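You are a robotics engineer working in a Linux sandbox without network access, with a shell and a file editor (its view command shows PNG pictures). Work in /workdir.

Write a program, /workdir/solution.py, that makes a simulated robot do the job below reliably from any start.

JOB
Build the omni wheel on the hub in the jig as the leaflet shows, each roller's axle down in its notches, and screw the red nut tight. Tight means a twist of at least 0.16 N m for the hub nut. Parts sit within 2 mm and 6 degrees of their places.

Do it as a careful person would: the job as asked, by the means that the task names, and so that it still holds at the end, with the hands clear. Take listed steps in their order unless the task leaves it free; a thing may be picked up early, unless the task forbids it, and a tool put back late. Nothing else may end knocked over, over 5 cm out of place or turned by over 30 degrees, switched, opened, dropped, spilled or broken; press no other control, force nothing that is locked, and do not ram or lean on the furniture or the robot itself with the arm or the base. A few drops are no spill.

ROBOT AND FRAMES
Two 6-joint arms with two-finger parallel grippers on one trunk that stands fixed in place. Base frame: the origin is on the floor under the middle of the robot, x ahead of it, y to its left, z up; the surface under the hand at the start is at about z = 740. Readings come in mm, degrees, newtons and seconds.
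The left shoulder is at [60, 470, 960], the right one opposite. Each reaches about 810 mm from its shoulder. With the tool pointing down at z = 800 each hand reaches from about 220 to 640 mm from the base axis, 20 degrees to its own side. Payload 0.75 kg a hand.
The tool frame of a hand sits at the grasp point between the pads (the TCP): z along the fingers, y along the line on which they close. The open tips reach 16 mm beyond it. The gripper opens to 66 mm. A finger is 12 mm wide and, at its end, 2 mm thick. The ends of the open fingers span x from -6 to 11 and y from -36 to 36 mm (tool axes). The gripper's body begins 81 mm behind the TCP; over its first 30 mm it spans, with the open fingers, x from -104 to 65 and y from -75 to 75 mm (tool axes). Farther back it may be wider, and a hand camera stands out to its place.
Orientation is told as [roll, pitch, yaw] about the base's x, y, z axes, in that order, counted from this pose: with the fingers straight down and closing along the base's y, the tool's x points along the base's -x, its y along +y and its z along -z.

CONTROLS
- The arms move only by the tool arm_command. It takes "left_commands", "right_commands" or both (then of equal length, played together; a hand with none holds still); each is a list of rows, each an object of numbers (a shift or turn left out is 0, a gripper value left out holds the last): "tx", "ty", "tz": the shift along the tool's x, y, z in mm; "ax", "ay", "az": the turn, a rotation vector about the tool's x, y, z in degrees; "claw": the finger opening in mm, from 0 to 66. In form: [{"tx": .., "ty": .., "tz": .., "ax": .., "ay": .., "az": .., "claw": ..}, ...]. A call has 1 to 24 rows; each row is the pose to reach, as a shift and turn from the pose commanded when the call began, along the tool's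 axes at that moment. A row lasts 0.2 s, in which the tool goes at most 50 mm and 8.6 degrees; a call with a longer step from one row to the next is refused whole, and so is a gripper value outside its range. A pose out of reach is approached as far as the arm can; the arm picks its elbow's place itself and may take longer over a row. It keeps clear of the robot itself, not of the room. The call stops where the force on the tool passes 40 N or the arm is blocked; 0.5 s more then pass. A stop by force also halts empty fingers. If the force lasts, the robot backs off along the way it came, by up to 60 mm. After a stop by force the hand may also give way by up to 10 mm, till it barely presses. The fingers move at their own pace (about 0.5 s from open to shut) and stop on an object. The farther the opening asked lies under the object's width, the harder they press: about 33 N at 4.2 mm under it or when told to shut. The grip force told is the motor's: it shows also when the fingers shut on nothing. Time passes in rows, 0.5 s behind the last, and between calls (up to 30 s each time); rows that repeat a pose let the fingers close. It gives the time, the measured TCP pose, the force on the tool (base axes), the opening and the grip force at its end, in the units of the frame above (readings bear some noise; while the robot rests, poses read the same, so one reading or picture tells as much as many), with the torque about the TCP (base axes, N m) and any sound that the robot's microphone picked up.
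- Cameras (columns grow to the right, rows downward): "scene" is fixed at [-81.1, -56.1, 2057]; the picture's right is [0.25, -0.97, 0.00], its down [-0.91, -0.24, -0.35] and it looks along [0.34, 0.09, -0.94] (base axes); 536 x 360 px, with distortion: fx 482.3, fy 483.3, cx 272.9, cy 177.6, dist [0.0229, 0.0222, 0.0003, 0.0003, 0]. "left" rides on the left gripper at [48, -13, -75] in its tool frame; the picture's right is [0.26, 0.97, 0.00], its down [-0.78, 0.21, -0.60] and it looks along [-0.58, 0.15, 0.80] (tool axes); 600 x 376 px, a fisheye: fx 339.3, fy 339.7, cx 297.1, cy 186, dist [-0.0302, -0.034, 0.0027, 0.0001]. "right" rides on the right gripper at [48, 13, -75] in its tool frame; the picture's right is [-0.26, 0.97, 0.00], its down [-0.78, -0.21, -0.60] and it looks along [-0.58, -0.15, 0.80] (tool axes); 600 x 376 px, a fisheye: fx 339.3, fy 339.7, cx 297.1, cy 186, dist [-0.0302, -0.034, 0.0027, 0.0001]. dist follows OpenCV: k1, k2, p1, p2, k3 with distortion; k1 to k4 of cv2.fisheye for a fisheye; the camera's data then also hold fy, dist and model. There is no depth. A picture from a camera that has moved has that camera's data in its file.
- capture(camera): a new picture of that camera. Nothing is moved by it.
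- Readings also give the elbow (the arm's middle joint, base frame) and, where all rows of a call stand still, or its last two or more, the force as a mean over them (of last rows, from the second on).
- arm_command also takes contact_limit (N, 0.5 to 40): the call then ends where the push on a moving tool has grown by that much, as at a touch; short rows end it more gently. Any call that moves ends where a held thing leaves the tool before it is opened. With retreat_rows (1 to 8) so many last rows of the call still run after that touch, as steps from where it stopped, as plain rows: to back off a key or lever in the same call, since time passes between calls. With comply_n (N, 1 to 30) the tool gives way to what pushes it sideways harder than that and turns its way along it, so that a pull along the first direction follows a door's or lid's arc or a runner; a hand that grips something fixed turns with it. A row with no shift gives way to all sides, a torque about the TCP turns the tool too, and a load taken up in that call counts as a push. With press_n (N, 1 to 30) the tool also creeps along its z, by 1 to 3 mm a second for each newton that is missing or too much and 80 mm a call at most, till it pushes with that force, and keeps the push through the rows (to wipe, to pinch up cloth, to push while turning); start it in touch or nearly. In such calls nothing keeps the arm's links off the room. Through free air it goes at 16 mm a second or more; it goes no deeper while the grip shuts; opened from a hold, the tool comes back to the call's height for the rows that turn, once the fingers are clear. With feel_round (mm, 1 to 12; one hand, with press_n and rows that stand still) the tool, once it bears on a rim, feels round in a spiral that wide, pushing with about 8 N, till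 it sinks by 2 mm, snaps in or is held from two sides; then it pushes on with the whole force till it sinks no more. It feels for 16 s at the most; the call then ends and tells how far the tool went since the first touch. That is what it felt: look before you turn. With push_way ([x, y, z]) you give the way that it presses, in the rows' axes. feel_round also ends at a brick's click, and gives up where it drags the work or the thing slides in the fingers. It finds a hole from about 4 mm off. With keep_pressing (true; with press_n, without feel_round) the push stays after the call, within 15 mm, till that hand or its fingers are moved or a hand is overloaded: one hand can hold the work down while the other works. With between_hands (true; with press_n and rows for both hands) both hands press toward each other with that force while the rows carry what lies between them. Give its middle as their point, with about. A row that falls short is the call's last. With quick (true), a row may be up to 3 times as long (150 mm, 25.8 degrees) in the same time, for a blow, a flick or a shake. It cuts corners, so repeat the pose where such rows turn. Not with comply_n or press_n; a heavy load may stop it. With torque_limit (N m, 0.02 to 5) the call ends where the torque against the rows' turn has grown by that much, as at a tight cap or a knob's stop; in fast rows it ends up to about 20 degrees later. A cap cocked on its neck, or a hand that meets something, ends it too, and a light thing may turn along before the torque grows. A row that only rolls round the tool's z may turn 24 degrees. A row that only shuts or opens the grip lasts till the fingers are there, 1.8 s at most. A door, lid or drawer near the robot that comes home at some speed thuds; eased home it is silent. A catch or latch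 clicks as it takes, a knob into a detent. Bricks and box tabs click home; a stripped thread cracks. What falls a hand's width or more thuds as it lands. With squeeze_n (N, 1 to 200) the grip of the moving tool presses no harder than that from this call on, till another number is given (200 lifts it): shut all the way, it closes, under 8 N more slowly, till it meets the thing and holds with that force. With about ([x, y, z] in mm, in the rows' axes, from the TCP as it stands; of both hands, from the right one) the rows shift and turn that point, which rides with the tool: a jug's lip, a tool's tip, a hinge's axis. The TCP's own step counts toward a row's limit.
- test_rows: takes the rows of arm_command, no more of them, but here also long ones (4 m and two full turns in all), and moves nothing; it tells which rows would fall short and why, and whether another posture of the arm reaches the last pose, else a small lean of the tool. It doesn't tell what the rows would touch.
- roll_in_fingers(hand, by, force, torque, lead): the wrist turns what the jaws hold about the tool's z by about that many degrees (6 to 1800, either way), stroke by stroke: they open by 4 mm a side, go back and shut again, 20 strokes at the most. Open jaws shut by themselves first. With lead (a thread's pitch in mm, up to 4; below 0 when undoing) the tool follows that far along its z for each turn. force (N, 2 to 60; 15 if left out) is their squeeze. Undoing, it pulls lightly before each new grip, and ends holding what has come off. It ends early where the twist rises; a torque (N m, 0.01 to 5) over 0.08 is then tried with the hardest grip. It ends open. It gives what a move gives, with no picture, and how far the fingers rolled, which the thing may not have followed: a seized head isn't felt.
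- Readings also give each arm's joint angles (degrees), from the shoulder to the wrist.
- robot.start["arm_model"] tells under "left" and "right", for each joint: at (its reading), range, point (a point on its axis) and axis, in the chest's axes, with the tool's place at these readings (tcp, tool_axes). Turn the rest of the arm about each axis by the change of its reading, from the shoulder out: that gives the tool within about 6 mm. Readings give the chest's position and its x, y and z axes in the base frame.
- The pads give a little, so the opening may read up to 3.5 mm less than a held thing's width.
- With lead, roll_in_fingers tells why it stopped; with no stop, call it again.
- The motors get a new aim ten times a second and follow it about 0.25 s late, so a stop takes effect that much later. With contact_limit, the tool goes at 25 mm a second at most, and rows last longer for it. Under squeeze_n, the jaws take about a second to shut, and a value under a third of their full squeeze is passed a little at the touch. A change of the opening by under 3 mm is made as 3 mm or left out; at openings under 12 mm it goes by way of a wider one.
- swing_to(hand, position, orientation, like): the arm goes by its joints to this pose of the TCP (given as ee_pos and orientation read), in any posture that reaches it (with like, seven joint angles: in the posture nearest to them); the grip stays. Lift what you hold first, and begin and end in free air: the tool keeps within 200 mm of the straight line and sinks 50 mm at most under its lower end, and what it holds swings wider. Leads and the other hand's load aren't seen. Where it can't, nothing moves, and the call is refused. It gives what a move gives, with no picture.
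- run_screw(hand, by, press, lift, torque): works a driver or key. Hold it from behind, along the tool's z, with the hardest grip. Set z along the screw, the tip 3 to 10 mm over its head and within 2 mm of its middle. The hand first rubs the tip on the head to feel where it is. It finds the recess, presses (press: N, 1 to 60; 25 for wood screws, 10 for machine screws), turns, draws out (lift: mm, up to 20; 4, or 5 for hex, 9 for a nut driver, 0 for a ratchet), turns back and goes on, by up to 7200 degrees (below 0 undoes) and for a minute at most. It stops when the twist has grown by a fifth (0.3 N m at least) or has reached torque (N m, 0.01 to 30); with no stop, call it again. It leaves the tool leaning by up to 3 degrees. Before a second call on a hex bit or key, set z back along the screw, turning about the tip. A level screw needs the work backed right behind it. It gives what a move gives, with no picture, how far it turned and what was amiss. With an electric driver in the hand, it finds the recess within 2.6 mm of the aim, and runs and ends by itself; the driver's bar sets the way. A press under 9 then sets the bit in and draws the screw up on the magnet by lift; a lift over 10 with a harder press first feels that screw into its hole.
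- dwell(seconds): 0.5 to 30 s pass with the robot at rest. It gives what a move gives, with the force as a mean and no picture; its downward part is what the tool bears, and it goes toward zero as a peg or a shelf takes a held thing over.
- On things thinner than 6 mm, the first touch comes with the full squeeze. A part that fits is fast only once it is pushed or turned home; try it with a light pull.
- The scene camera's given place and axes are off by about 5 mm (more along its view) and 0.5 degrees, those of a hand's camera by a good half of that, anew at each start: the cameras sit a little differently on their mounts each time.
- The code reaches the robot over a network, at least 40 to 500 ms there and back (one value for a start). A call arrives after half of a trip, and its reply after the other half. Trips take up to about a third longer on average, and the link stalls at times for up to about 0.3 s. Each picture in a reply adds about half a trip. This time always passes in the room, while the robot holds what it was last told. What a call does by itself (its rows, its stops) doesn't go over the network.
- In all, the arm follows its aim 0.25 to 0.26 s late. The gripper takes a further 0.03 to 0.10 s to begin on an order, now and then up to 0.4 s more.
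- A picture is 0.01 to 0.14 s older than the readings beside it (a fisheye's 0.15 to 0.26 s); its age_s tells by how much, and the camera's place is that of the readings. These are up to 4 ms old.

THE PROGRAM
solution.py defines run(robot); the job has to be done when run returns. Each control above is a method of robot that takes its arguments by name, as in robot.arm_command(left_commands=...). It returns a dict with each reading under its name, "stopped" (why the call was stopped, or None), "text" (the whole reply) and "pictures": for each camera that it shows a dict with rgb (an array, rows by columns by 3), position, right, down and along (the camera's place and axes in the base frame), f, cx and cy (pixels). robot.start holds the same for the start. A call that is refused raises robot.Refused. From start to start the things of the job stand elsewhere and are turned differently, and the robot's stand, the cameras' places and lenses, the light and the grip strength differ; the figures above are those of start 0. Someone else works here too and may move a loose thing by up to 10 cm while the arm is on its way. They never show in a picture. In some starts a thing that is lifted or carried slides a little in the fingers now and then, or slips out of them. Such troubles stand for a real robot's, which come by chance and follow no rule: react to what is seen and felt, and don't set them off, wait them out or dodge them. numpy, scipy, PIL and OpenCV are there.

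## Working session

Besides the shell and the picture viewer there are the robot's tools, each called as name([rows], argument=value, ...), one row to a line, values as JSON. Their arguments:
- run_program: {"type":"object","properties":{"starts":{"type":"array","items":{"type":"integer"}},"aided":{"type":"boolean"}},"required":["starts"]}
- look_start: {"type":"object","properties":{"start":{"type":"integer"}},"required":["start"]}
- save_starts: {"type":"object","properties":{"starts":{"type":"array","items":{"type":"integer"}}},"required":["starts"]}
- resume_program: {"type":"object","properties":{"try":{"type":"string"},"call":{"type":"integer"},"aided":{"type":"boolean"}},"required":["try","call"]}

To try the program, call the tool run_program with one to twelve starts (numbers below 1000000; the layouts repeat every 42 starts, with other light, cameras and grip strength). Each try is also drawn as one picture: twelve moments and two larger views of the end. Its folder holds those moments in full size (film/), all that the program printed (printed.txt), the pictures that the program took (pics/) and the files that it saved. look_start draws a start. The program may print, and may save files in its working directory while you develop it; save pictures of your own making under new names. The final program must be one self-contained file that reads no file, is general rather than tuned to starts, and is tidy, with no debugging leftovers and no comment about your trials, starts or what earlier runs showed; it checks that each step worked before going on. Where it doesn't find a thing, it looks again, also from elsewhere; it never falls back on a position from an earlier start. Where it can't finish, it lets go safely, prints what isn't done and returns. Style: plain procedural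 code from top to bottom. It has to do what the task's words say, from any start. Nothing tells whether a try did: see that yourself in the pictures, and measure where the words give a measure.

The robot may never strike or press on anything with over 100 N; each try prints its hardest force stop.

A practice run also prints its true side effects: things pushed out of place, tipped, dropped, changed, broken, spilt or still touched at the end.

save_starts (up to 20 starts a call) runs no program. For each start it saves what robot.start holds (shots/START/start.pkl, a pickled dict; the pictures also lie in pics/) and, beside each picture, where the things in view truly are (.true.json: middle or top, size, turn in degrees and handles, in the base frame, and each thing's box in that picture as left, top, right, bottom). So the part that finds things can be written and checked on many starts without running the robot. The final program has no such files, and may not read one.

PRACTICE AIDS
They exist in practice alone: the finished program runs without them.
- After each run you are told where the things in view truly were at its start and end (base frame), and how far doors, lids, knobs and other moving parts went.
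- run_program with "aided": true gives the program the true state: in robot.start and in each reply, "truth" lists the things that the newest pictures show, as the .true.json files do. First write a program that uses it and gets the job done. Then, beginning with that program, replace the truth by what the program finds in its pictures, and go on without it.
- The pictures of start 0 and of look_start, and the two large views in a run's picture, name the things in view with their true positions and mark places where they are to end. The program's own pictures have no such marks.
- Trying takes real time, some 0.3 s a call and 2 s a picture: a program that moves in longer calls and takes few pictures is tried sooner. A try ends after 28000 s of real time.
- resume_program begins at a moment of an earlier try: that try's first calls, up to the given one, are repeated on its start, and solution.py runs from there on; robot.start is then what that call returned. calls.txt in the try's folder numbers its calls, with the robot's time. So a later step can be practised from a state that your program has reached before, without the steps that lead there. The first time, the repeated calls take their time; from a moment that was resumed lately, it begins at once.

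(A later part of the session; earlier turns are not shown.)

```bash
cd /workdir && grep -n "" runs/052_start3034/log.txt | grep -v "nudge\|glide" | sed -n '115,200p' | cut -c1-200; echo ......; grep -n "" runs/052_start3034/log.txt | grep -v "nudge\|glide" | awk -F: '$1>0' | tail -150 | cut -c1-180
```

```text
198: 140   232  travel right <[ 499.5 -124.8  777. ] y-131.4 t1.8> err [-0.8 -0.3 -2.8] [-0.2  0.2  0. ] j [ 39.  65.  47.  -2.  67. -11.] True
206: 146   237  let_go right
207: 147   238   set_claw right 52.2 -> None
208: 148   240   move_straight right [ 0.  0. 32.] -> True
209: 148   240 -> True
210: 148   240 locate notched plate 7
211: 148   240  examine notched plate[ 497. -127.  740.] 80
212: 149   242   travel right <[ 483.5 -135.5  834.3] y-150.0 t5.0> err [ 1.5 -0.9 -3.4] [-0.1 -0.  -0. ] j [39. 51. 62. -3. 59.  8.] True
213: 150   242   fit notched plate #150 664 0.92 d [-5.5  3.7 -1.1] own [ 0.5  6.6 -1.1] rot [ 1.1  0.8 -1.9]
214: 150   242  -> True
215: 150   242 -> notched plate[ 492. -124.  740.]
216: 150   242 plan_move notched plate[ 492. -124.  740.] [.] -> plan(right 3.0 w34 None)
217: 150   242 take notched plate[ 492. -124.  740.] plan(right 3.0 w34 None)
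218: 151   254  travel right <[ 495.4 -121.1  797.3] y-131.9 t1.4> err [-0.9 -1.8 -1.7] [-0.4  0.4 -0.3] j [ 39.  63.  48.  -1.  69. -10.] True
219: 152   254  fit notched plate #152 639 0.94 d [ 1.4 -0.  -0.4] own [ 1.2  0.7 -0.3] rot [ 0.2  0.1 -0.1]
231: 162   264  set_claw right 0 -> None
232: 163   266  move_straight right [ 0.  0. 25.] -> True
233: 164   266  fit notched plate #164 517 0.92 d [ 0.1  0.  -0.1] own [ 0.   0.1 -0.1] rot [ 0.2  0.  -0.2]
234: 164   266 -> True
235: 164   266 put_down right <[362. -36. 740.] y60.0 t0.0>
236: 165   269  travel right <[ 495.8 -121.3  777.1] y-131.9 t1.5> err [-1.8 -1.2 -1.8] [-0.4  0.5 -0. ] j [ 39.  65.  48.  -2.  67. -10.] True
245: 172   274  let_go right
246: 173   275   set_claw right 52.2 -> None
247: 174   277   move_straight right [ 0.  0. 32.] -> True
248: 174   277 -> True
249: 174   277 locate notched plate 7
250: 174   277  examine notched plate[ 496. -122.  740.] 80
251: 175   279   travel right <[ 482.2 -129.5  834.3] y-150.0 t5.0> err [ 0.9  0.3 -1.5] [-0.1  0.2  0.1] j [40. 52. 61. -3. 60.  9.] True
252: 176   279   fit notched plate #176 671 0.92 d [-4.8  2.3 -1.3] own [-0.4  5.3 -1.3] rot [ 1.   0.8 -2.1]
253: 176   279  -> True
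254: 176   279 -> notched plate[ 491. -119.  740.]
255: 176   279 plan_move notched plate[ 491. -119.  740.] [.] -> plan(left 59.4 w34 <[489.1 133.1 771.8] y0.0 t0.1>)
256: 176   279 rehearse plan(left 59.4 w34 <[489.1 133.1 771.8] y0.0 t0.1>)
257: 178   290  travel right <[ 181.7 -591.3 1011.3] y132.6 t3.1> err [ 0.5 -1.1  2.2] [-0.3  0.   0. ] j [-45. -25. 120.  -0.  85.   0.] True
258: 180   298  travel left <[502.9 171.1 857.4] y70.0 t45.1> err [-1.4  0.6 -2.4] [ 0.5  0.2 -0.1] j [-18.  56.  61. -51.  74. 109.] True
259: 181   298  fit hub #181 181 0.71 d [12.4 -4.2 12.2] own [12.4 -4.3 12.1] rot [-1.8 -2.4 -0.7]
260: 182   300  travel left <[494.9 149.1 834.1] y70.0 t45.1> err [-2.9  0.3 -3.7] [ 0.6  0.6 -0.4] j [-20.  58.  61. -53.  71. 112.] True
261: 183   300  fit hub #183 143 0.66 d [-0.4  0.2  0.4] own [-0.4  0.2  0.4] rot [-0.   0.2  0.2]
262: 183   300 -> True
263: 183   300 take notched plate[ 491. -119.  740.] plan(left 59.4 w34 <[489.1 133.1 771.8] y0.0 t0.1>)
264: 184   305  travel left <[471.4 -92.2 788.6] y129.0 t44.4> err [-2.8 -0.1 -1.7] [ 0.1  0.2 -0.1] j [-53.  69.  47.  -7.  17.   1.] True
265: 185   305  fit notched plate #185 629 0.87 d [ -0.4  12.8 -14.2] own [-10.9  -6.9 -14.2] rot [-2.6  2.3  0.4]
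266: 186   307  travel left <[474.2 -85.5 785.9] y128.2 t41.1> err [-3.8  1.2 -5.8] [0.5 0.5 0.1] j [-53.  71.  45.  -3.  21.  -2.] True
267: 187   307  fit notched plate #187 577 0.84 d [ 0.2 -1.4 -0.3] own [ 1.1  1.  -0.2] rot [ 0.1 -0.   0.1]
277: 195   316  set_claw left 0 -> None
278: 196   317  move_straight left [ 0.  0. 25.] -> True
279: 197   317  fit notched plate #197 452 0.79 d [ 0.8 -1.   1.2] own [0.4 1.1 1.2] rot [ 0.3 -0.3 -0.5]
280: 197   317 -> True
281: 197   317 seat_plate notched plate[ 494. -111.  769.] plan(left 59.4 w34 <[489.1 133.1 771.8] y0.0 t0.1>)
282: 198   323  travel left <[491.6 140.4 849.5] y70.5 t44.5> err [1.7 1.  0.3] [ 0.3 -0.5 -0.3] j [-21.  56.  61. -53.  70. 109.] True
283: 199   323  fit notched plate #199 473 0.82 d [ 0.   0.1 -0.1] own [-0.  -0.1 -0.1] rot [-0.1 -0.   0. ]
302: 215   337  let_go left
303: 216   338   set_claw left 52.5 -> None
304: 217   340   move_straight left [ 0.  0. 32.] -> True
305: 217   340  plate_is_down left notched plate[489. 133. 772.] 1.4
306: 218   345   travel left <[480.3 138.2 859.7] y150.0 t5.0> err [-0.5  0.2  0.3] [0.2 0.2 0. ] j [-36.  50.  57.  -4.  68.  -7.] True
307: 219   345   fit notched plate #219 487 0.89 d [-13.1   4.7 -10.8] own [ 13.1  -4.7 -10.8] rot [-1.6 -2.1  0.3]
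308: 219   345   fit hub top #219 50 0.62 d [-0.  -0.   0.8] own [-0.  -0.   0.8] rot [ 0. -0.  0.]
309: 219   345  -> True
310: 219   345 -> True
311: 219   345 === checkpoint 2
312: 219   345 locate roller 3
313: 219   345  examine roller[570. 120. 752.] 50
314: 220   348   travel left <[568.5 148.4 810.8] y152.4 t25.0> err [ 0.7  1.9 -1.3] [0.3 0.4 0.3] j [-24.  66.  42. -29.  66.  14.] True
315: 221   348   fit roller #221 20 0.67 d [-27.2 -34.6   1.4] own [-43.9  -3.    1.4] rot [-0.1 -0.  -0.4]
316: 221   348   fit roller #221 21 0.75 d [-29.8 -25.6   8.9] own [-17.8 -14.9  32.9] rot [ 0.1 -0.   0.9]
317: 221   348   fit roller #221 20 0.71 d [-0.1  1.7  3.3] own [1.1 1.2 3.3] rot [ 0.1 -0.   1.7]
318: 221   348   fit roller #221 21 0.68 d [ 0.2 -1.3 -0.8] own [-0.8 -1.  -0.8] rot [ 0.3 -0.  -2.3]
319: 221   348   fit roller #221 16 0.52 d [-0.5 15.3 13.7] own [14.   6.3 13.7] rot [ 0.3  0.  -1.9]
320: 221   348   fit roller #221 0 0.00 d [-2.  4.  0.] own [ 4.4 -0.9 -0. ] rot [ 0.  0. -0.]
321: 221   348   fit roller #221 19 0.49 d [4.2 7.2 8.9] own [-1.1 -8.2  8.9] rot [ 0.1 -0.   4.1]
322: 221   348   fit roller #221 21 0.55 d [4.9 1.9 2.8] own [-3.8 -3.6  2.8] rot [-0.  -0.   3.9]
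323: 221   348   fit roller #221 20 0.62 d [-0.1  1.4  3.2] own [1.  1.  3.2] rot [-0.1 -0.   1.3]
324: 221   348   fit roller #221 18 0.50 d [ 3.5 -6.5 -2.6] own [-2.4 -7.  -2.6] rot [-0.4  0.  -2.9]
325: 221   348   fit roller #221 17 0.52 d [2.5 0.  0.8] own [ 1.3 -2.1  0.8] rot [-0.4  0.  -3.1]
326: 221   348   fit roller #221 0 0.00 d [-2.  4.  0.] own [ 4.4 -0.9 -0. ] rot [ 0.  0. -0.]
327: 221   348   fit roller #221 21 0.55 d [ 3.9  8.4 10.1] own [-0.4 -9.3 10.1] rot [ 0.2 -0.   3.9]
328: 221   348   fit roller #221 21 0.55 d [4.6 3.  3.9] own [-3.2 -4.6  3.9] rot [ 0.  -0.   3.8]
329: 221   348  -> False
330: 221   348  survey
331: 223   361   travel left <[ 119.2  628.2 1008.2] y-111.8 t4.7> err [0.9 0.5 2.9] [ 0.3 -0.3  0. ] j [ 70. -25. 120.  -0.  85.   0.] True
332: 224   361  examine roller[612. 420. 752.] 75
333: 226   370   travel left <[597.5 420.  841.4] y-180.0 t5.0> err [ 0.9 -1.6  0.9] [-0.1  0.3 -0.1] j [-4. 55. 53. -3. 71. -5.] True
334: 227   370   fit roller #227 55 0.98 d [ 5.8 -4.8 -1.7] own [-5.4 -5.2 -1.7] rot [-0.6  0.  -3. ]
335: 227   370   fit roller #227 0 0.00 d [0. 0. 0.] own [0. 0. 0.] rot [0. 0. 0.]
336: 227   370  -> True
......
1436: 618  1148  examine roller[ 700. -272.  752.] 75
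1437: 619  1154   travel right <[ 642.7 -292.9  901.7] y-149.5 t15.0> err [-0.3  1.9  1.8] [ 0.3  0.1 -0.3] j [ 17.  55.  44.  -1.  64. -14.] True
1438: 620  1154   fit roller #620 27 0.47 d [  3.9  26.4 -24.2] own [ 26.7  -1.1 -24.2] rot [-0.6 -0.   5.3]
1439: 620  1154   fit roller #620 43 0.61 d [13.7 17.2  9.1] own [13.7 17.2  9.1] rot [ 7.4 -0.7  2.2]
1440: 620  1154   fit roller #620 25 0.44 d [-1.9 -1.2  1.1] own [-1.2  1.8  1.1] rot [-0.3 -0.   0.9]
1441: 620  1154   fit roller #620 24 0.42 d [-0.4 -0.6 -2.1] own [-0.6  0.4 -2.1] rot [-0.4 -0.   0.6]
1442: 620  1154   fit roller #620 23 0.40 d [-4.2 -2.6  3.3] own [-2.7  4.2  3.4] rot [-0.4 -0.   0.9]
1443: 620  1154   fit roller #620 25 0.45 d [-1.  -3.2  4. ] own [0.9 3.2 4. ] rot [-0.  -0.   1.5]
1444: 620  1154   fit roller #620 25 0.45 d [ 1.7 -2.  -1.3] own [-1.7  2.  -1.3] rot [0.  0.  1.1]
1445: 620  1154   fit roller #620 24 0.43 d [ 1.1 -2.4 -1.3] own [-1.2  2.4 -1.3] rot [-0.  -0.   0.6]
1446: 620  1154   fit roller #620 25 0.44 d [-1.9 -1.2  1.1] own [-1.2  1.8  1.1] rot [-0.3 -0.   0.9]
1447: 620  1154   fit roller #620 24 0.42 d [-0.4 -0.6 -2.1] own [-0.6  0.4 -2.1] rot [-0.4 -0.   0.6]
1448: 620  1154   fit roller #620 23 0.40 d [-4.2 -2.6  3.3] own [-2.7  4.2  3.4] rot [-0.4 -0.   0.9]
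1449: 620  1154   fit roller #620 25 0.45 d [-1.  -3.2  4. ] own [0.9 3.2 4. ] rot [-0.  -0.   1.5]
1450: 620  1154   fit roller #620 25 0.45 d [ 1.7 -2.  -1.3] own [-1.7  2.  -1.3] rot [0.  0.  1.1]
1451: 620  1154   fit roller #620 24 0.43 d [ 1.1 -2.4 -1.3] own [-1.2  2.4 -1.3] rot [-0.  -0.   0.6]
1452: 620  1154  -> False
1453: 620  1154 -> roller[638.  86. 752.]
1454: 620  1154 plan_move roller[638.  86. 752.] [.] -> plan(left inf w24 <[453.8  97.8 783.4] y-135.0 t0.1>)
1455: 620  1154 locate roller 15
1456: 620  1154  survey
1457: 621  1168   travel right <[ 181.7 -591.3 1010. ] y132.6 t3.1> err [ 0.7 -0.4  2.6] [-0.1 -0.1  0. ] j [-45. -25. 119.  -0.  85.   0.] True
1458: 622  1168  examine roller[ 626. -272.  752.] 75
1459: 623  1176   travel right <[ 596.  -289.3  909.9] y-150.0 t5.0> err [-0.   1.8  1.7] [ 0.1 -0.2  0.1] j [ 19.  52.  46.   0.  74. -14.] True
1460: 624  1176   fit roller #624 37 0.66 d [ 49.8  28.7 -58.3] own [ 49.8  28.7 -58.3] rot [ 1.8 -0.  -0.1]
1461: 624  1176   fit roller #624 53 0.72 d [ 25.5 -12.6  13.2] own [ 25.5 -15.6   9.5] rot [ 2.   0.7 -5.3]
1462: 624  1176   fit roller #624 24 0.43 d [-5.7 -4.   4.7] own [-6.3 -2.8  4.8] rot [-0.8 -0.2 -3.2]
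1463: 624  1176   fit roller #624 25 0.45 d [-3.5 -3.2 -0.3] own [-4.  -2.6 -0.2] rot [-0.8 -0.2 -4. ]
1464: 624  1176   fit roller #624 25 0.45 d [-0.6 -2.  -6.6] own [-0.9 -2.1 -6.6] rot [-0.7 -0.2 -4.2]
1465: 624  1176   fit roller #624 23 0.40 d [-4.1 -2.3 -3.9] own [-0.8  4.5 -4. ] rot [-0.2 -0.   1.3]
1466: 624  1176   fit roller #624 27 0.47 d [-10.6  -6.    8.3] own [ 0.1 12.4  7.9] rot [-0.  -0.3 -4. ]
1467: 624  1176   fit roller #624 24 0.41 d [-5.5 -4.8  7.9] own [-3.8  6.5  7.7] rot [ 0.4 -0.3 -3.7]
1468: 624  1176   fit roller #624 25 0.45 d [-6.4 -4.4  6.3] own [-7.1 -3.   6.4] rot [-0.7 -0.2 -4.1]
1469: 624  1176   fit roller #624 24 0.43 d [-3.5 -3.2 -0.3] own [-4.  -2.5 -0.2] rot [-0.7 -0.2 -4.1]
1470: 624  1176   fit roller #624 24 0.43 d [-0.5 -2.  -6.8] own [-0.8 -2.1 -6.7] rot [-0.8 -0.2 -4.3]
1471: 624  1176   fit roller #624 22 0.38 d [-4.3 -2.5 -3.4] own [-0.8  4.8 -3.6] rot [-0.2 -0.   1.9]
1472: 624  1176   fit roller #624 27 0.47 d [-11.8  -6.7  10.8] own [ 0.  13.9 10.4] rot [-0.  -0.3 -4.4]
1473: 624  1176   fit roller #624 22 0.39 d [-5.5 -4.8  8. ] own [-3.8  6.5  7.8] rot [ 0.2 -0.3 -3.6]
1474: 624  1176  -> False
1475: 624  1176  examine roller[ 700. -272.  752.] 75
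1476: 625  1182   travel right <[ 642.7 -292.9  901.7] y-149.5 t15.0> err [0.3 0.4 0.6] [ 0.   0.  -0.2] j [ 17.  55.  44.  -1.  64. -15.] True
1477: 626  1182   fit roller #626 26 0.46 d [-21.4  11.3  22. ] own [-21.4  11.3  22. ] rot [0.2 0.  0.3]
1478: 626  1182   fit roller #626 41 0.60 d [17.3 19.1  3.5] own [17.3 19.4 -1.5] rot [-7.2 -1.6 -1.9]
1479: 626  1182   fit roller #626 26 0.46 d [ 3.3  2.8 -2. ] own [ 3.3  2.8 -2. ] rot [0.3 0.  0.6]
1480: 626  1182   fit roller #626 24 0.43 d [-1.   0.2  4.3] own [-1.   0.2  4.3] rot [-0.2 -0.  -0.4]
1481: 626  1182   fit roller #626 24 0.43 d [-5.1 -2.1 10.1] own [-5.1 -2.1 10.1] rot [ 0.1  0.  -0.5]
1482: 626  1182   fit roller #626 26 0.46 d [-3.7  1.8  5.3] own [1.8 3.7 5.3] rot [-0.5  0.  -0.7]
1483: 626  1182   fit roller #626 25 0.44 d [-1.3  2.8  0.2] own [2.8 1.3 0.2] rot [-0.4  0.   0.2]
1484: 626  1182   fit roller #626 26 0.46 d [ 0.6  3.5 -3.8] own [ 3.5 -0.6 -3.8] rot [-0.3 -0.   0.8]
1485: 626  1182   fit roller #626 26 0.46 d [ 3.3  2.8 -2. ] own [ 3.3  2.8 -2. ] rot [0.3 0.  0.6]
1486: 626  1182   fit roller #626 24 0.43 d [-1.   0.2  4.3] own [-1.   0.2  4.3] rot [-0.2 -0.  -0.4]
1487: 626  1182   fit roller #626 24 0.43 d [-5.1 -2.1 10.1] own [-5.1 -2.1 10.1] rot [ 0.1  0.  -0.5]
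1488: 626  1182   fit roller #626 26 0.46 d [-3.7  1.8  5.3] own [1.8 3.7 5.3] rot [-0.5  0.  -0.7]
1489: 626  1182   fit roller #626 25 0.44 d [-1.3  2.8  0.2] own [2.8 1.3 0.2] rot [-0.4  0.   0.2]
1490: 626  1182   fit roller #626 26 0.46 d [ 0.6  3.5 -3.8] own [ 3.5 -0.6 -3.8] rot [-0.3 -0.   0.8]
1491: 626  1182  -> False
1492: 626  1182 -> roller[638.  86. 752.]
1493: 626  1182 plan_move roller[638.  86. 752.] [.] -> plan(left inf w24 <[453.8  97.8 783.4] y-135.0 t0.1>)
1494: 626  1182 locate roller 15
1495: 626  1182  survey
1496: 627  1196   travel right <[ 181.7 -591.3 1010. ] y132.6 t3.1> err [0.5 0.9 2.1] [-0.2 -0.2  0.3] j [-45. -25. 120.  -0.  85.   0.] True
1497: 628  1196  examine roller[ 626. -272.  752.] 75
1498: 629  1203   travel right <[ 596.  -289.3  909.9] y-150.0 t5.0> err [-1.9  0.3 -0.3] [-0.   0.2  0. ] j [ 19.  51.  47.   0.  74. -14.] True
1499: 630  1203   fit roller #630 25 0.44 d [16.5 12.1  8.5] own [-13.6 -15.3   8.5] rot [ 1.   0.  15.9]
1500: 630  1203   fit roller #630 53 0.72 d [ 27.3 -27.2  12.2] own [ 27.3 -29.4   4.8] rot [ 3.4  0.  -5.5]
1501: 630  1203   fit roller #630 22 0.39 d [-4.7 -1.7 10.7] own [ 4.9  1.6 10.7] rot [ 0.6 -0.2  1.5]
1502: 630  1203   fit roller #630 25 0.44 d [-3.3 -1.4  7.3] own [3.4 1.3 7.3] rot [ 0.8 -0.3  0. ]
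1503: 630  1203   fit roller #630 24 0.42 d [-0.2 -0.1  0.3] own [0.2 0.1 0.3] rot [0.7 0.  2.3]
1504: 630  1203   fit roller #630 23 0.41 d [-4.5 -0.5  4.8] own [-1.3 -4.3  4.9] rot [ 0.1 -0.   0.1]
1505: 630  1203   fit roller #630 23 0.41 d [-1.8  0.5 -1.4] own [-1.2 -1.4 -1.4] rot [ 0.1 -0.   0.1]
1506: 630  1203   fit roller #630 24 0.43 d [-1.7  0.2 -2.5] own [-0.9 -1.6 -2.4] rot [-0.1 -0.   1.5]
1507: 630  1203   fit roller #630 23 0.40 d [-4.7 -1.7 10.9] own [ 4.8  1.5 10.8] rot [ 0.5 -0.2  0.3]
1508: 630  1203   fit roller #630 24 0.42 d [-3.8 -1.6  8.4] own [4.  1.5 8.3] rot [ 0.8 -0.2  0.5]
1509: 630  1203   fit roller #630 22 0.39 d [ 0.   0.  -0.1] own [-0.  -0.  -0.1] rot [0.5 0.  1.4]
1510: 630  1203   fit roller #630 24 0.43 d [-3.9 -0.3  3.6] own [-1.3 -3.6  3.6] rot [ 0.2 -0.  -0. ]
1511: 630  1203   fit roller #630 23 0.41 d [-1.4  0.6 -2.1] own [-1.2 -1.1 -2. ] rot [ 0.2 -0.  -0.1]
1512: 630  1203   fit roller #630 22 0.39 d [-0.5  0.7 -4.7] own [-0.9 -0.3 -4.7] rot [ 0.1 -0.   0.9]
1513: 630  1203  -> False
1514: 630  1203  examine roller[ 700. -272.  752.] 75
1515: 631  1209   travel right <[ 642.7 -292.9  901.7] y-149.5 t15.0> err [-2.2  0.6 -2. ] [ 0.1  0.6 -0.4] j [ 17.  55.  44.  -1.  64. -14.] True
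1516: 632  1209   fit roller #632 25 0.45 d [-7.4 18.6  1.6] own [-7.4 18.6  1.6] rot [ 0.1 -0.   0.2]
1517: 632  1209   fit roller #632 42 0.61 d [16.1 18.5  8.1] own [16.1 18.5  8.1] rot [ 5.6 -0.5  1.6]
1518: 632  1209   fit roller #632 25 0.45 d [-0.5  0.   1.8] own [-0.5  0.1  1.8] rot [ 0. -0.  0.]
1519: 632  1209   fit roller #632 25 0.45 d [-1.  -0.5  1.8] own [-1.  -0.5  1.8] rot [ 0.1 -0.   0.1]
1520: 632  1209   fit roller #632 25 0.45 d [-1.5 -1.   1.8] own [-1.5 -1.   1.8] rot [ 0.1 -0.   0.1]
1521: 632  1209   fit roller #632 24 0.42 d [-2.4  1.9  0.4] own [1.9 2.4 0.4] rot [-0.4 -0.   0.3]
1522: 632  1209   fit roller #632 24 0.42 d [-3.   1.2  0.6] own [1.2 3.  0.6] rot [-0.4 -0.   0.1]
1523: 632  1209   fit roller #632 23 0.40 d [-3.5  0.8  0.6] own [0.8 3.5 0.5] rot [-0.4 -0.   0.1]
1524: 632  1209   fit roller #632 25 0.45 d [-0.5  0.   1.8] own [-0.5  0.1  1.8] rot [ 0. -0.  0.]
1525: 632  1209   fit roller #632 25 0.45 d [-1.  -0.5  1.8] own [-1.  -0.5  1.8] rot [ 0.1 -0.   0.1]
1526: 632  1209   fit roller #632 25 0.45 d [-1.5 -1.   1.8] own [-1.5 -1.   1.8] rot [ 0.1 -0.   0.1]
1527: 632  1209   fit roller #632 24 0.42 d [-2.4  1.9  0.4] own [1.9 2.4 0.4] rot [-0.4 -0.   0.3]
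1528: 632  1209   fit roller #632 24 0.42 d [-3.   1.2  0.6] own [1.2 3.  0.6] rot [-0.4 -0.   0.1]
1529: 632  1209   fit roller #632 23 0.40 d [-3.5  0.8  0.6] own [0.8 3.5 0.5] rot [-0.4 -0.   0.1]
1530: 632  1209  -> False
1531: 632  1209 -> roller[638.  86. 752.]
1532: 632  1209 plan_move roller[638.  86. 752.] [.] -> plan(left inf w24 <[453.8  97.8 783.4] y-135.0 t0.1>)
1533: 632  1209 locate roller 15
1534: 632  1209  survey
1535: 633  1224   travel right <[ 181.7 -591.3 1010. ] y132.6 t3.1> err [ 0.3 -0.3  0.5] [-0.2 -0.1 -0.1] j [-45. -25. 120.  -0.  85.   0.] True
1536: 634  1224  examine roller[ 626. -270.  752.] 75
1537: 635  1231   travel right <[ 596.  -287.3  909.9] y-150.0 t5.0> err [-0.6 -0.2 -0. ] [-0.1  0.5 -0.1] j [ 19.  52.  45.   0.  75. -13.] True
1538: 636  1231   fit roller #636 27 0.48 d [ 46.8  24.2 -50.8] own [-40.7 -33.4 -50.8] rot [-1.4 -0.   8.6]
1539: 636  1231   fit roller #636 54 0.73 d [ 26.1 -29.8  12.8] own [ 26.1 -32.1   4.7] rot [ 4.2  0.  -5.1]
1540: 636  1231   fit roller #636 26 0.46 d [-4.5 -3.1  2.2] own [4.8 2.5 2.3] rot [1.1 0.1 0.5]
1541: 636  1231   fit roller #636 22 0.39 d [-2.2 -2.2 -2.9] own [ 2.5  2.  -2.8] rot [1.1 0.1 0. ]
1542: 636  1231   fit roller #636 22 0.39 d [ 0.3 -1.3 -8.5] own [-0.1  1.5 -8.5] rot [ 1.   0.  -0.1]
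1543: 636  1231   fit roller #636 29 0.52 d [-8.2 -4.1  4.4] own [-0.  -9.3  4.2] rot [ 0.6  0.2 -4. ]
1544: 636  1231   fit roller #636 29 0.52 d [-5.  -2.8 -2.6] own [ 0.3 -5.6 -2.8] rot [ 0.7  0.2 -3.9]
1545: 636  1231   fit roller #636 27 0.48 d [-1.9 -1.5 -9.3] own [ 0.5 -2.2 -9.4] rot [ 0.7  0.2 -3.9]
1546: 636  1231   fit roller #636 27 0.48 d [-4.4 -3.1  2. ] own [4.7 2.5 2. ] rot [1.  0.1 0.8]
1547: 636  1231   fit roller #636 22 0.39 d [-1.8 -2.1 -3.7] own [ 2.   2.  -3.6] rot [1.1 0.1 0.2]
1548: 636  1231   fit roller #636 25 0.45 d [ 0.9 -1.1 -9.6] own [-0.7  1.4 -9.6] rot [0.9 0.  1.1]
1549: 636  1231   fit roller #636 27 0.48 d [-8.1 -4.1  4.1] own [-0.  -9.2  3.8] rot [ 0.5 -0.  -3.3]
1550: 636  1231   fit roller #636 30 0.54 d [-4.8 -2.8 -2.9] own [ 0.3 -5.5 -3. ] rot [ 0.7  0.2 -4.1]
1551: 636  1231   fit roller #636 30 0.54 d [ -1.4  -1.3 -10.3] own [  0.6  -1.6 -10.4] rot [ 0.7  0.2 -4.1]
1552: 636  1231  -> False
1553: 636  1231  examine roller[ 700. -272.  752.] 75
1554: 637  1237   travel right <[ 642.7 -292.9  901.7] y-149.5 t15.0> err [0.6 1.9 2.4] [ 0.1 -0.2  0.1] j [ 18.  55.  43.  -1.  64. -15.] True
1555: 638  1237   fit roller #638 24 0.43 d [-24.3   9.9  26. ] own [-24.3   9.9  26. ] rot [-0.6  0.   0.1]
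1556: 638  1237   fit roller #638 40 0.58 d [10.8 14.2 12.4] own [10.8 10.5 15.6] rot [ 6.3  1.1 -6.4]
1557: 638  1237   fit roller #638 24 0.43 d [1.4 2.  1.6] own [1.4 2.  1.6] rot [ 0.1 -0.   0.3]
1558: 638  1237   fit roller #638 23 0.41 d [0.2 1.1 2.5] own [0.2 1.1 2.5] rot [-0.2  0.1 -0.3]
1559: 638  1237   fit roller #638 23 0.40 d [-1.6 -0.2  4.9] own [-1.6 -0.2  4.9] rot [-0.3  0.   0.5]
1560: 638  1237   fit roller #638 26 0.46 d [-0.9  3.5  0.9] own [3.5 0.8 0.9] rot [-0.4 -0.   0.1]
1561: 638  1237   fit roller #638 24 0.42 d [-1.3  3.   0.7] own [3.  1.3 0.7] rot [-0.4 -0.   0.3]
1562: 638  1237   fit roller #638 22 0.39 d [-1.9  2.4  0.7] own [2.4 1.9 0.8] rot [-0.3  0.  -1.1]
1563: 638  1237   fit roller #638 24 0.43 d [1.4 2.  1.6] own [1.4 2.  1.6] rot [ 0.1 -0.   0.3]
1564: 638  1237   fit roller #638 23 0.41 d [0.2 1.1 2.5] own [0.2 1.1 2.5] rot [-0.2  0.1 -0.3]
1565: 638  1237   fit roller #638 23 0.40 d [-1.6 -0.2  4.9] own [-1.6 -0.2  4.9] rot [-0.3  0.   0.5]
1566: 638  1237   fit roller #638 26 0.46 d [-0.9  3.5  0.9] own [3.5 0.8 0.9] rot [-0.4 -0.   0.1]
1567: 638  1237   fit roller #638 24 0.42 d [-1.3  3.   0.7] own [3.  1.3 0.7] rot [-0.4 -0.   0.3]
1568: 638  1237   fit roller #638 22 0.39 d [-1.9  2.4  0.7] own [2.4 1.9 0.8] rot [-0.3  0.  -1.1]
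1569: 638  1237  -> False
1570: 638  1237 -> roller[638.  86. 752.]
1571: 638  1237 plan_move roller[638.  86. 752.] [.] -> plan(left inf w24 <[453.8  97.8 783.4] y-135.0 t0.1>)
1572: 638  1237 Traceback (most recent call last):
1573:  File "solution.py", line 1921, in dev_run
1574:    try: body(Rob(robot))
1575:         ~~~~^^^^^^^^^^^^
1576:  File "solution.py", line 1934, in body
1577:    steps[k]();checkpoint(k+1)
1578:    ~~~~~~~~^^
1579:  File "solution.py", line 1787, in mount_roller
1580:    bring(ROLLER, empty, seat_roller)
1581:    ~~~~~^^^^^^^^^^^^^^^^^^^^^^^^^^^^
1582:  File "solution.py", line 1625, in bring
1583:    raise Trouble("the %s would not go into place" % model.name)
1584:<run_path>.Trouble: the roller would not go into place
1585:
```

```bash
cd /workdir && cat dv.py | head -60; ls runs/052_start3034 runs/052_start3034/pics | head -60; cat src/g_look.py src/d_survey.py
```

```text
# development helpers
import pickle,glob,cv2,numpy as np,sys,time
from mont import mont,save
np.set_printoptions(suppress=True,linewidth=200,precision=2)
exec(''.join(open(f).read() for f in sorted(glob.glob('/workdir/src/[a-y]_*.py'))))
def draw(view,model,frame,blockers=(),f=2,im=None,col=(255,0,0),g=.6):
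    if im is None: im=cv2.resize(((view.rgb/255.)**g*255).astype(np.uint8),None,fx=f,fy=f,interpolation=cv2.INTER_CUBIC)
    for u in visible_edges(view,model,frame,list(blockers))[1]: cv2.circle(im,tuple(np.round(((u+.5)*f-.5)*8).astype(int)),7,col,-1,cv2.LINE_AA,3)
    return im
def crop(im,view,P,f,r):
    u=(project(view,np.array(P,float))*f).astype(int);im=np.pad(im,((999,999),(999,999),(0,0)));return im[u[1]-r+999:u[1]+r+999,u[0]-r+999:u[0]+r+999]
def drawsolids(im,view,solids,f,col=(0,255,0)):
    for _,c in solids:
        P=np.vstack([np.linspace(a,b,6) for a in c[:12] for b in c[:12]]);cv2.polylines(im,[cv2.convexHull((project(view,P)*f).astype(np.int32))],True,col,1)
MODELS={m.name:m for m in (HUB,NOTCHED,STAR,NUT,ROLLER)}
CAPS={}
def load(run):
    run=glob.glob('/workdir/runs/'+run)[0]
    L=pickle.load(open(run+'/log.pkl','rb'));CAPS[run]=L[2];return (run,*L)
def getview(run,F,fits):
    n,c=F['pic']
    pics=sorted((p for p in glob.glob(run+'/pics/*.png') if '/000_' not in p),key=lambda p:int(p.split('/')[-1].split('_')[0]))
    caps=sorted(CAPS[run]);p=pics[len(pics)-len(caps)+caps.index(n)]
    lens=dict(F['lens'],rgb=cv2.imread(p)[...,::-1].copy());return make_view(lens,F['camera'],F['vb'])
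def show(specs,f=4,r=200,n=3,g=.6,model=None):
    ims=[]
    for run,k in specs:
        run,fits,_,_=load(run);Fs=[F for F in fits if F['pic'][0]==k and F['model'] in MODELS]
        v=getview(run,Fs[0],fits);im=None
        for F in Fs:
            v.camera=F['camera'];v.blockers=F['vb'];im=draw(v,MODELS[F['model']],F['pose'],F['blockers'],f,im,g=g,col=(255,0,0) if F['model']=='roller' else (0,255,0))
        im=crop(im,v,F['pose'][:3,3],f,r).copy() if r else im
        cv2.putText(im,run[-10:]+' #%d'%k,(5,15),0,.5,(255,255,0),1);ims.append(im)
    save('v/a.png',mont(ims,n))
def replay(run):
    """yields (n,hand,aim,reading,kw,reply)"""
    run,f,moves,t=load(run);aims={};out=[]
    for n,k,kw,r in moves:
        h=kw.get('hand') or ('left' if 'left_commands' in kw else 'right')
        rd=pose(Rotation.from_euler('xyz',r[h+'_orientation'],degrees=True).as_matrix()@FINGERS_DOWN,r[h+'_ee_pos'])
        if k=='swing_to': aims[h]=pose(Rotation.from_euler('xyz',kw['orientation'],degrees=True).as_matrix()@FINGERS_DOWN,kw['position'])
        elif k=='arm_command' and h in aims:
            w=kw[h+'_commands'][-1];aims[h]=aims[h]@pose(Rotation.from_rotvec([w['ax'],w['ay'],w['az']],degrees=True).as_matrix(),[w['tx'],w['ty'],w['tz']])
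        if h in aims: out.append((n,h,aims[h],rd,kw,r))
    return out
def table(run,a,b):
    last=None
    for n,h,aim,rd,kw,r in replay(run):
        if a<=n<=b:
            ja,jr=joints_for(h,aim),joints_for(h,rd)
            if last: print(n,len(kw.get(h+'_commands',[])),'dAim',(aim-last[0])[:3,3].round(1),'dRd',(rd-last[1])[:3,3].round(1),'dja',(ja-last[2])[[0,1,2,4]],'djr',(jr-last[3])[[0,1,2,4]],'off',(jr-ja)[[0,1,2,4]],'Fz',r[h+'_force'][2])
            else: print(h,jr)
            last=aim,rd,ja,jr
runs/052_start3034:
calls.txt
ck1.pkl
ck2.pkl
ck3.pkl
ck4.pkl
ck5.pkl
ck6.pkl
ck7.pkl
ck8.pkl
ck9.pkl
film
film.png
log.pkl
log.txt
pics
printed.txt
solution.py

runs/052_start3034/pics:
000_left.json
000_left.png
000_right.json
000_right.png
000_scene.json
000_scene.png
008_scene.json
008_scene.png
012_left.json
012_left.png
015_left.json
015_left.png
022_right.json
022_right.png
025_right.json
025_right.png
029_scene.json
029_scene.png
033_right.json
033_right.png
036_right.json
036_right.png
050_right.json
050_right.png
063_right.json
063_right.png
066_right.json
066_right.png
079_right.json
079_right.png
092_right.json
092_right.png
095_right.json
095_right.png
107_right.json
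107_right.png
119_right.json
119_right.png
122_right.json
122_right.png
# ------------------------------------------------------------------ looking with the hands' cameras

def make_thing(model, frame):
    return SimpleNamespace(model=model, pose=frame, measured=False, fitted=False, moves=0, give=0.0)


def loose(model=None):
    return [thing for thing in job.things if not thing.fitted and model in (None, thing.model)]


def forget(thing):
    job.things = [other for other in job.things if other is not thing]


def in_the_way(thing):
    """The solids of the things that may hide part of this one."""
    near = [other for other in job.things if other is not thing and other.measured
            and norm(other.pose[:3, 3] - thing.pose[:3, 3]) < 130]
    return [body for other in near for body in solids_at(other.pose, other.model.solids)]


def look(hand):
    arm = job.arms[hand]
    picture = job.robot.capture(camera=hand)["pictures"][hand]
    arm.reading = camera_pose(picture) @ inv(arm.told_mount)
    tool = tool_now(hand)
    if arm.held:
        arm.held.pose = tool @ arm.in_hand
    return make_view(picture, tool @ arm.mount, solids_at(tool, finger_solids(arm.opening + 3 * bool(arm.held))))


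def recalibrate(hand, view, change):
    """Moves the arm's true pose, with its view and its load, by a change in the base frame."""
    arm = job.arms[hand]
    tool = change @ tool_now(hand)
    arm.turn, arm.offset = change[:3, :3] @ arm.turn, tool[:3, 3] - arm.reading[:3, 3]
    view.camera, view.blockers = change @ view.camera, solids_at(change, view.blockers)
    if arm.held:
        arm.held.pose = tool @ arm.in_hand


def find_fingers(hand, view):
    """Learns how the camera really sits on the hand from where it sees the fingers."""
    arm, tool = job.arms[hand], tool_now(hand)
    view.blockers = []
    seen = search(view, finger_edges(arm.opening), [tool], grid(*[spread(7, 1)] * 3), [], (5, 5, 5, 0.2, 0.2, 0.2))
    if seen.share > 0.5:
        arm.mount = inv(seen.pose) @ view.camera
    view.camera, view.blockers = tool @ arm.mount, solids_at(tool, finger_solids(arm.opening))


def find_near(view, thing, reach, yaws=(0,)):
    """Looks for the thing within reach of where it is believed to be, but not at another's place; gives its pose or None."""
    model, blockers = thing.model, in_the_way(thing)
    others = [other for other in job.things if other.model is model and other is not thing]
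    shifts = grid(spread(reach, 2), spread(reach, 2), spread(min(reach, 16), 8))
    for other in others:
        shifts = shifts[norm((thing.pose[:3, 3] + shifts - other.pose[:3, 3])[:, :2], axis=1) > 17]
    if not len(shifts):
        return None
    seen = search(view, model, [turned(thing.pose, UP * yaw) for yaw in yaws], shifts, blockers, model.doubt,
                  tries=4 if reach > 6 else 1, blur=2.0 if reach > 6 else 1.2)
    least_share = model.least_share
    if model is ROLLER and seen.count:
        sure = confirm_roller(view, seen, thing.pose, shifts, blockers)
        seen = seen if on_wheel(thing) and not sure.count else sure
        least_share += 0.04 if on_wheel(thing) else -0.06 * (axle_contrast(view, seen.pose, blockers) > 0.8)
    surer = [other for other in others if other.fitted or other.measured and not thing.measured]
    if any(norm((other.pose - seen.pose)[:3, 3]) < 15 for other in surer):
        return None
    if model is not ROLLER and not thing.fitted and not shows_paint(view, model, seen.pose, blockers):
        return None
    return seen.pose if seen.share > (0.73 if far_from_hub(seen.pose[:3, 3]) else least_share) and seen.count > 18 else None


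def sight_wheel(hand, view, reach):
    """Corrects the arm's true pose by the newest plate of the wheel, or by the bare hub."""
    seen = find_near(view, job.top, reach) if view else None
    if seen is not None:
        recalibrate(hand, view, job.top.pose @ inv(seen))
        job.arms[hand].at_wheel = job.arms[hand].turn, job.arms[hand].offset
    return seen is not None


def measure_fallen(view, plate, reach):
    """Measures a plate that leans on something or hangs on the hub, but not its picture on the leaflet."""
    upright = plate.pose @ spin("z", np.arange(0, 45, 5))
    guesses = [shift(UP * tilt) @ turned(frame, (*axis, 0))
               for tilt in (12, 24, 36) for axis in circle(tilt, tilt // 2) for frame in upright]
    if covers_hub(plate):
        guesses += [job.hub.pose @ shift(UP * height) @ spin("z", yaw) for height in (40, 64) for yaw in range(0, 45, 5)]
    blockers, shifts = in_the_way(plate), grid(spread(reach, 3), spread(reach, 3), spread(16, 8))
    first = search(view, plate.model, guesses, shifts, blockers, (15, 15, 15, 12, 12, 8), tries=8).pose
    seen = search(view, plate.model, first @ spin("z", (0, 45)), np.zeros((1, 3)), blockers, plate.model.doubt, blur=1.2)
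    eye, sight = view.camera[:3, 3], (seen.pose - view.camera)[:3, 3]
    on_leaflet = hidden(eye + sight[None] * (TABLE + 12 - eye[2]) / sight[2], eye, job.fixtures, 0)[0]
    if seen.share > 0.65 and seen.count > 100 and not on_leaflet and shows_paint(view, plate.model, seen.pose, blockers):
        plate.pose, plate.measured = seen.pose, True


def measure(hand, view, thing, reach):
    """Measures a loose thing, and takes the arm's height from the surface that it lies on."""
    arm, known = job.arms[hand], thing.measured
    seen = find_near(view, thing, reach, (0,) if known else thing.model.yaws)
    thing.measured = seen is not None and abs(arm.offset[2] + (thing.pose - seen)[2, 3] - arm.at_wheel[1][2]) < 16
    if thing.measured:
        rise = UP * (thing.pose - seen)[2, 3]
        recalibrate(hand, view, shift(rise))
        thing.pose = shift(rise) @ seen
    elif thing.model in PLATES and not known:
        measure_fallen(view, thing, reach)
    return thing.measured


def measure_in_hand(hand, view):
    """Measures how the hand holds its load, if that has clearly changed; tells whether the load was seen."""
    def agreement(frame):
        return fit(view, WHOLE_ROLLER if thing.model is ROLLER else thing.model, frame, blockers, (0.001,) * 6, (2,))

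    arm = job.arms[hand]
    thing, blockers = arm.held, in_the_way(arm.held)
    kept = agreement(thing.pose)
    for reach, tilts, blur in ((2, [0], 1.2), (8, spread(16, 8), 2.0)):
        guesses = thing.pose @ inv(arm.in_hand) @ shift(TIPS) @ spin("y", tilts) @ shift(-TIPS) @ arm.in_hand
        seen = search(view, thing.model, guesses, grid(*[spread(reach, 2)] * 3), blockers, thing.model.doubt_in_hand,
                      tries=1 + reach // 3, blur=blur)
        count = agreement(seen.pose).count
        if seen.share > 0.48 and count > 1.1 * kept.count + 3:
            thing.pose, arm.in_hand = seen.pose, inv(tool_now(hand)) @ seen.pose
            return True
        if kept.share > 0.35 and count < 1.5 * kept.count:
            return True
    return False


def go_and_look(place, distance, hands=HANDS):
    """Views the place with the hand that has the easier way there; gives the hand and its view."""
    for extra in (0, 40, 80, 130):
        options = [(*viewpoint(hand, place, distance + extra), hand) for hand in hands]
        cost, tool, hand = min(options, key=lambda option: option[0] + job.arms[option[2]].parked)
        if cost < 12:
            use(hand)
            travel(hand, tool, 50)
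            return hand, look(hand)
    return None, None


def look_at_table(place, distance):
    """Views a place on the table, with the arms' true poses as they were last found at the wheel."""
    for arm in job.arms.values():
        arm.turn, arm.offset = arm.at_wheel
    return go_and_look(place, distance)


def scene_view():
    for hand in HANDS:
        park(hand)
    picture = job.robot.capture(camera="scene")["pictures"]["scene"]
    return make_view(picture, camera_pose(picture))


def far_from_hub(place):
    return norm((place - job.hub.pose[:3, 3])[:2]) > 340


def on_wheel(thing):
    return thing.pose[2, 3] > TABLE + FLANGE_TOP


def covers_hub(thing):
    return thing.model in PLATES and norm((thing.pose - job.hub.pose)[:2, 3]) < 95


def doubts(thing):
    """How many reasons there are to try the other parts of its kind first."""
    place = thing.pose[:3, 3]
    return sum(norm(place[:2] - other[:2, 3]) < 24 for other in job.letdowns) + 1.5 * far_from_hub(place) - 3 * on_wheel(thing)


def note_spots(spots):
    """Adds the spotted parts that are not known yet."""
    for model, place in spots:
        if all(norm(thing.pose[:2, 3] - place[:2]) > 22 for thing in loose(model)):
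            job.things.append(make_thing(model, shift(place)))


def survey():
    """Maps the table anew with the scene camera; parts that are still in place, or out of its sight, are kept as they are."""
    view = scene_view()
    map_table(view)
    spots = spot_parts(view)
    for thing in loose():
        spotted = any(model is thing.model and norm(thing.pose[:2, 3] - place[:2]) < 20 for model, place in spots)
        if not (thing.measured and spotted or on_wheel(thing) or out_of_sight(view, thing.pose[:2, 3])):
            forget(thing)
    note_spots(spots)


def sweep_table(model, start):
    """Looks for parts of this kind with the hands' cameras, all round the hub from this bearing on."""
    for step in circle(1, 6, start) * (120, 210):
        hand, view = look_at_table(np.r_[job.hub.pose[:2, 3] + step, TABLE], 170)
        if hand:
            note_spots([spot for spot in spot_parts(view) if spot[0] is model])


def find_hub():
    """Finds the hub with the scene camera, else with a hand's, and learns each arm's true pose from seeing it up close."""
    view = scene_view()
    map_table(view)
    for place in (None, (440, 0, TABLE), (440, 140, TABLE), (440, -140, TABLE)):
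        view = go_and_look(np.array(place), 220)[1] if place else view
        for frame in spot_hubs(view) if view else ():
            job.hub = job.top = make_thing(HUB, frame)
            job.hub.measured = job.hub.fitted = True
            job.things = [job.hub]
            if all(calibrate(hand) for hand in sorted(HANDS, key=lambda hand: norm(frame[:3, 3] - SHOULDERS[hand]))):
                return
            for arm in job.arms.values():
                arm.turn, arm.offset = np.eye(3), np.zeros(3)
    raise Trouble("the hub was not found")


def calibrate(hand):
    hub = job.hub
    hand, view = go_and_look(hub.pose[:3, 3] + 45 * UP, 90, [hand])
    if not hand:
        return False
    find_fingers(hand, view)
    seen = find_near(view, hub, 44, np.add.outer((0, 90), spread(8, 4)).ravel())
    if seen is None:
        return False
    if abs(turn_between(hub.pose, seen)[2]) > 45:
        hub.pose = hub.pose @ spin("z", 90)
    recalibrate(hand, view, hub.pose @ inv(seen))
    hand, view = go_and_look(hub.pose[:3, 3] + 45 * UP, 60, [hand])
    return bool(hand) and sight_wheel(hand, view, 16)


def examine(thing, distance):
    """Measures a spotted part and its neighbours; a part that is not there is forgotten."""
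    spot = thing.pose
    hand, view = look_at_table(spot[:3, 3], distance + 70 * far_from_hub(spot[:3, 3]) + 45 * covers_hub(thing))
    if not (hand and measure(hand, view, thing, 30)):
        job.letdowns.append(spot)
        forget(thing)
        return False
    for other in loose():
        apart = norm(other.pose[:2, 3] - thing.pose[:2, 3])
        if not other.measured and apart < 95:
            if other.model is thing.model and apart < 15:  # the neighbour was measured instead, so the two change places
                other.pose = spot
            seen = find_near(view, other, 22, other.model.yaws)
            if seen is not None and abs(seen[2, 3] - other.pose[2, 3]) < 5:
                other.pose, other.measured = shift(UP * (other.pose[2, 3] - seen[2, 3])) @ seen, True
    return True


def seek_on_wheel(hand, view, thing):
    """Notes where on the wheel a part has fallen; one that is not there is forgotten."""
    thing.fitted = thing.measured = False
    sighted = sight_wheel(hand, view, 16)
    if view and thing.model in PLATES:  # a plate may hide the wheel
        measure_fallen(view, thing, 44)
    elif sighted:
        seen = find_near(view, thing, 44, thing.model.yaws)
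        thing.pose, thing.measured = seen, seen is not None
    if not thing.measured:
        forget(thing)
    return thing.measured


def search_wheel(model):
    """Looks over the wheel for a loose part of this kind; gives the part or None."""
    for place in placed(job.top.pose, level(circle(35, 3), 10 + model.lift + FLANGE_TOP * (job.top is job.hub))):
        hand, view = look_at_table(place, model.viewing + 20)
        job.things.append(make_thing(model, shift(place)))
        if seek_on_wheel(hand, view, job.things[-1]):
            return job.things[-1]
    return None


def locate(model, patience):
    """A loose part of this kind that a hand's camera has measured; each round looks harder and accepts more doubt."""
    for effort, limit in enumerate((1, patience, np.inf, np.inf, np.inf)):
        if effort:
            survey()
        if effort > 1:
            if not any(on_wheel(thing) for thing in loose(model)):
                search_wheel(model)
            sweep_table(model, 20 * effort)
        for thing in sorted(loose(model), key=doubts)[:None if effort else 1]:
            if doubts(thing) < limit:
                if thing.measured or examine(thing, model.viewing + 25 * (effort % 2)):
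                    return thing
                fallen = norm((thing.pose - job.hub.pose)[:2, 3]) < 80 and search_wheel(model)
                if fallen:
                    return fallen
    raise Trouble("no loose %s was found" % model.name)


# ------------------------------------------------------------------ the map of the table

CELL = 2.0
MAP_X, MAP_Y = np.arange(140, 900, CELL), np.arange(-660, 660, CELL)
MAP = grid(MAP_X, MAP_Y).reshape(len(MAP_X), len(MAP_Y), 2)


def from_above(view, height):
    """The picture spread out on the map at this height, in units of the table top's colour."""
    top = sampled(view.rgb, project(view, np.dstack([MAP, np.full(MAP.shape[:2], TABLE + height)])))
    middle = top[(abs(MAP[..., 0] - 470) < 150) & (abs(MAP[..., 1]) < 300)] + 1
    middle = np.log(middle[middle.mean(1) > 0.5 * np.percentile(middle.mean(1), 80)])
    tints = (middle - middle.mean(1, keepdims=True))[::20]
    commonest = tints[(norm(tints[:, None] - tints[::4], axis=2) < 0.02).sum(1).argmax()]
    usual = np.exp(np.median(middle[norm(middle - middle.mean(1, keepdims=True) - commonest, axis=1) < 0.03], 0))
    return top / usual


def colours_of(top):
    """Masks for the colours that tell the things on the table apart."""
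    light = top.mean(2)
    red, green, blue = np.moveaxis(top, 2, 0) / (3 * light + 0.05)
    yellow = (green - blue > 0.2) & (red - green < 0.2)
    return SimpleNamespace(blue=blue - red > 0.17, yellow=yellow, red=(red - green > 0.27) & ~yellow,
                           dark=(light < 0.42) & (np.ptp(top, axis=2) < 0.17),
                           tan=(red - blue > 0.11) & (red - green < 0.15) & ~yellow & (light > 0.5),
                           white=top.min(2) > 1.13, grey=(abs(red - blue) < 0.06) & (light > 0.55) & (light < 1.2))


def share_within(mask, inner, outer):
    """For each cell, the mean of the mask over a ring around it."""
    radius = np.hypot(*np.meshgrid(*[spread(outer, CELL)] * 2))
    ring = ((radius >= inner) & (radius <= outer)).astype(np.float32)
    return cv2.filter2D(mask.astype(np.float32), -1, ring / ring.sum())


def peaks_of(scores, least, apart, count):
    scores, found = cv2.GaussianBlur(scores.astype(np.float32), (0, 0), 1), []
    while len(found) < count and scores.max() > least:
        found.append(MAP[np.unravel_index(scores.argmax(), scores.shape)])
        scores[norm(MAP - found[-1], axis=2) < apart] = 0
    return found


def large_patches(mask, trim, share=1.0):
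    """The connected parts of the mask that have this share of the largest one's size; thin bits do not count."""
    brush = cv2.getStructuringElement(cv2.MORPH_ELLIPSE, (int(trim / CELL) | 1,) * 2)
    labels = cv2.connectedComponents(cv2.morphologyEx(mask.astype(np.uint8), cv2.MORPH_OPEN, brush))[1]
    sizes = np.bincount(labels.ravel(), minlength=2)
    return (labels > 0) & (sizes[labels] >= share * sizes[1:].max())


def filled_hull(mask):
    filled = np.zeros(mask.shape, np.uint8)
    if mask.any():
        cv2.fillConvexPoly(filled, cv2.convexHull(cv2.findNonZero(mask.astype(np.uint8))), 1)
    return filled > 0


def leaflet_solids(sheet):
    """The leaflet as a wedge that stands on the sheet's near edge and leans back."""
    outline = cv2.approxPolyDP(cv2.convexHull(MAP[sheet].astype(np.float32)), 6, True)[:, 0].astype(float)
    sides = [side for side in zip(outline, np.roll(outline, 1, 0)) if abs(side[0][1] - side[1][1]) > 200]
    if not sides:
        return []
    foot = np.array(min(sides, key=lambda side: side[0][0] + side[1][0]))
    back = unit(foot[0] - foot[1])[::-1] * (1, -1)
    back *= np.sign(back[0])
    return [solid(level(foot, TABLE), level(foot + 200 * back, TABLE), level(foot + 115 * back, TABLE + 270))]


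def map_table(view):
    """Notes the area where parts may lie, the bare table top in it, the parts board and the leaflet."""
    colours = colours_of(from_above(view, 3))
    sheet = filled_hull(large_patches(colours.white & (MAP[..., 0] > 450), 8))
    job.area = filled_hull(large_patches(colours.grey & ~sheet, 24, 0.15)) & ~sheet
    board = large_patches(colours_of(from_above(view, 9)).tan & job.area, 16)
    job.board = []
    if board.sum() * CELL ** 2 > 12000:
        job.board = [prism(cv2.boxPoints(cv2.minAreaRect(MAP[board].astype(np.float32))), TABLE - 20, TABLE + 9)]
    job.fixtures = [prism(oblong(900, 900), TABLE - 200, TABLE)] + job.board + (leaflet_solids(sheet) if sheet.any() else [])
    job.room = CELL * cv2.distanceTransform((colours.grey & job.area).astype(np.uint8), cv2.DIST_L2, 5)


def floor_under(place):
    on_board = any((planes @ (*place[:2], TABLE, 1)).max() < 0 for planes, _ in job.board)
    return TABLE + 9 * on_board


def within_reach(choose, reach):
    """The cells within reach of either shoulder or of both, as choose is np.minimum or np.maximum."""
    return choose(*[norm(MAP - shoulder[:2], axis=2) for shoulder in SHOULDERS.values()]) < reach


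def spot_hubs(view):
    """Poses at which the picture may show the hub, the likeliest first."""
    top = from_above(view, 20)
    colours = colours_of(top)
    other = colours.blue | colours.yellow | colours.red | ~job.area
    detail = np.minimum(norm(np.gradient(top.mean(2)), axis=0), 0.06) / 0.06
    scores = (share_within(detail, 0, 34) - share_within(2 * other + colours.dark, 0, 38)) * within_reach(np.maximum, 830)
    fits = [search(view, HUB, shift((*place, TABLE)) @ spin("z", np.arange(0, 180, 7.5)), grid(spread(24, 2), spread(24, 2), [0]),
                   [], (10, 10, 0.5, 0.2, 0.2, 10), tries=2, blur=0.8) for place in peaks_of(scores, 0.05, 50, 8)]
    return [result.pose for result in sorted(fits, key=lambda result: -result.share)]


def out_of_sight(view, places):
    """Which places on the table lie outside the view, or behind the fingers, the leaflet, the jig or the wheel."""
    solids = [prism(oblong(43, 53), 0, 12), prism(circle(31, 12), 0, FLANGE_TOP), prism(circle(14, 12), 0, STUD_TOP)]
    if job.top is not job.hub:
        solids += [prism(circle(63, 16), FLANGE_TOP, FLANGE_TOP + 24), prism(circle(19, 12), FLANGE_TOP, STUD_TOP + 14)]
    points = level(places.reshape(-1, 2), TABLE + 12)
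    covered = hidden(points, view.camera[:3, 3], solids_at(job.hub.pose, solids) + view.blockers + job.fixtures, -2)
    return (covered | ~in_picture(view, project(view, points))).reshape(places.shape[:-1])


def spot_parts(view):
    """The loose parts that the picture seems to show, as (model, place), the likeliest first."""
    low, high, shown = colours_of(from_above(view, 6)), colours_of(from_above(view, 12)), ~out_of_sight(view, MAP)
    nearness = np.interp(norm(MAP - job.hub.pose[:2, 3], axis=2), (370, 420, 470, 480), (1, 0.6, 0.5, 0))
    nearness *= within_reach(np.minimum, 810) & (job.area | filled_hull(large_patches(low.grey & shown, 24, 0.15)))
    spotted = []
    for model, mask, inner, outer, count in ((NOTCHED, low.blue, 48, 68, 2), (STAR, low.yellow, 48, 68, 2),
                                             (NUT, low.red, 15, 24, 3), (ROLLER, high.dark, 11, 24, 15)):
        around = share_within(low.grey | low.tan, outer, outer + 8)
        scores = (share_within(mask & shown, 0, inner) - 0.5 * share_within(mask, outer, outer + 8)) * (around > 0.4) * nearness
        spotted += [(model, np.r_[place, floor_under(place) + model.lift]) for place in peaks_of(scores, 0.3, 1.8 * inner, count)]
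    return spotted
```

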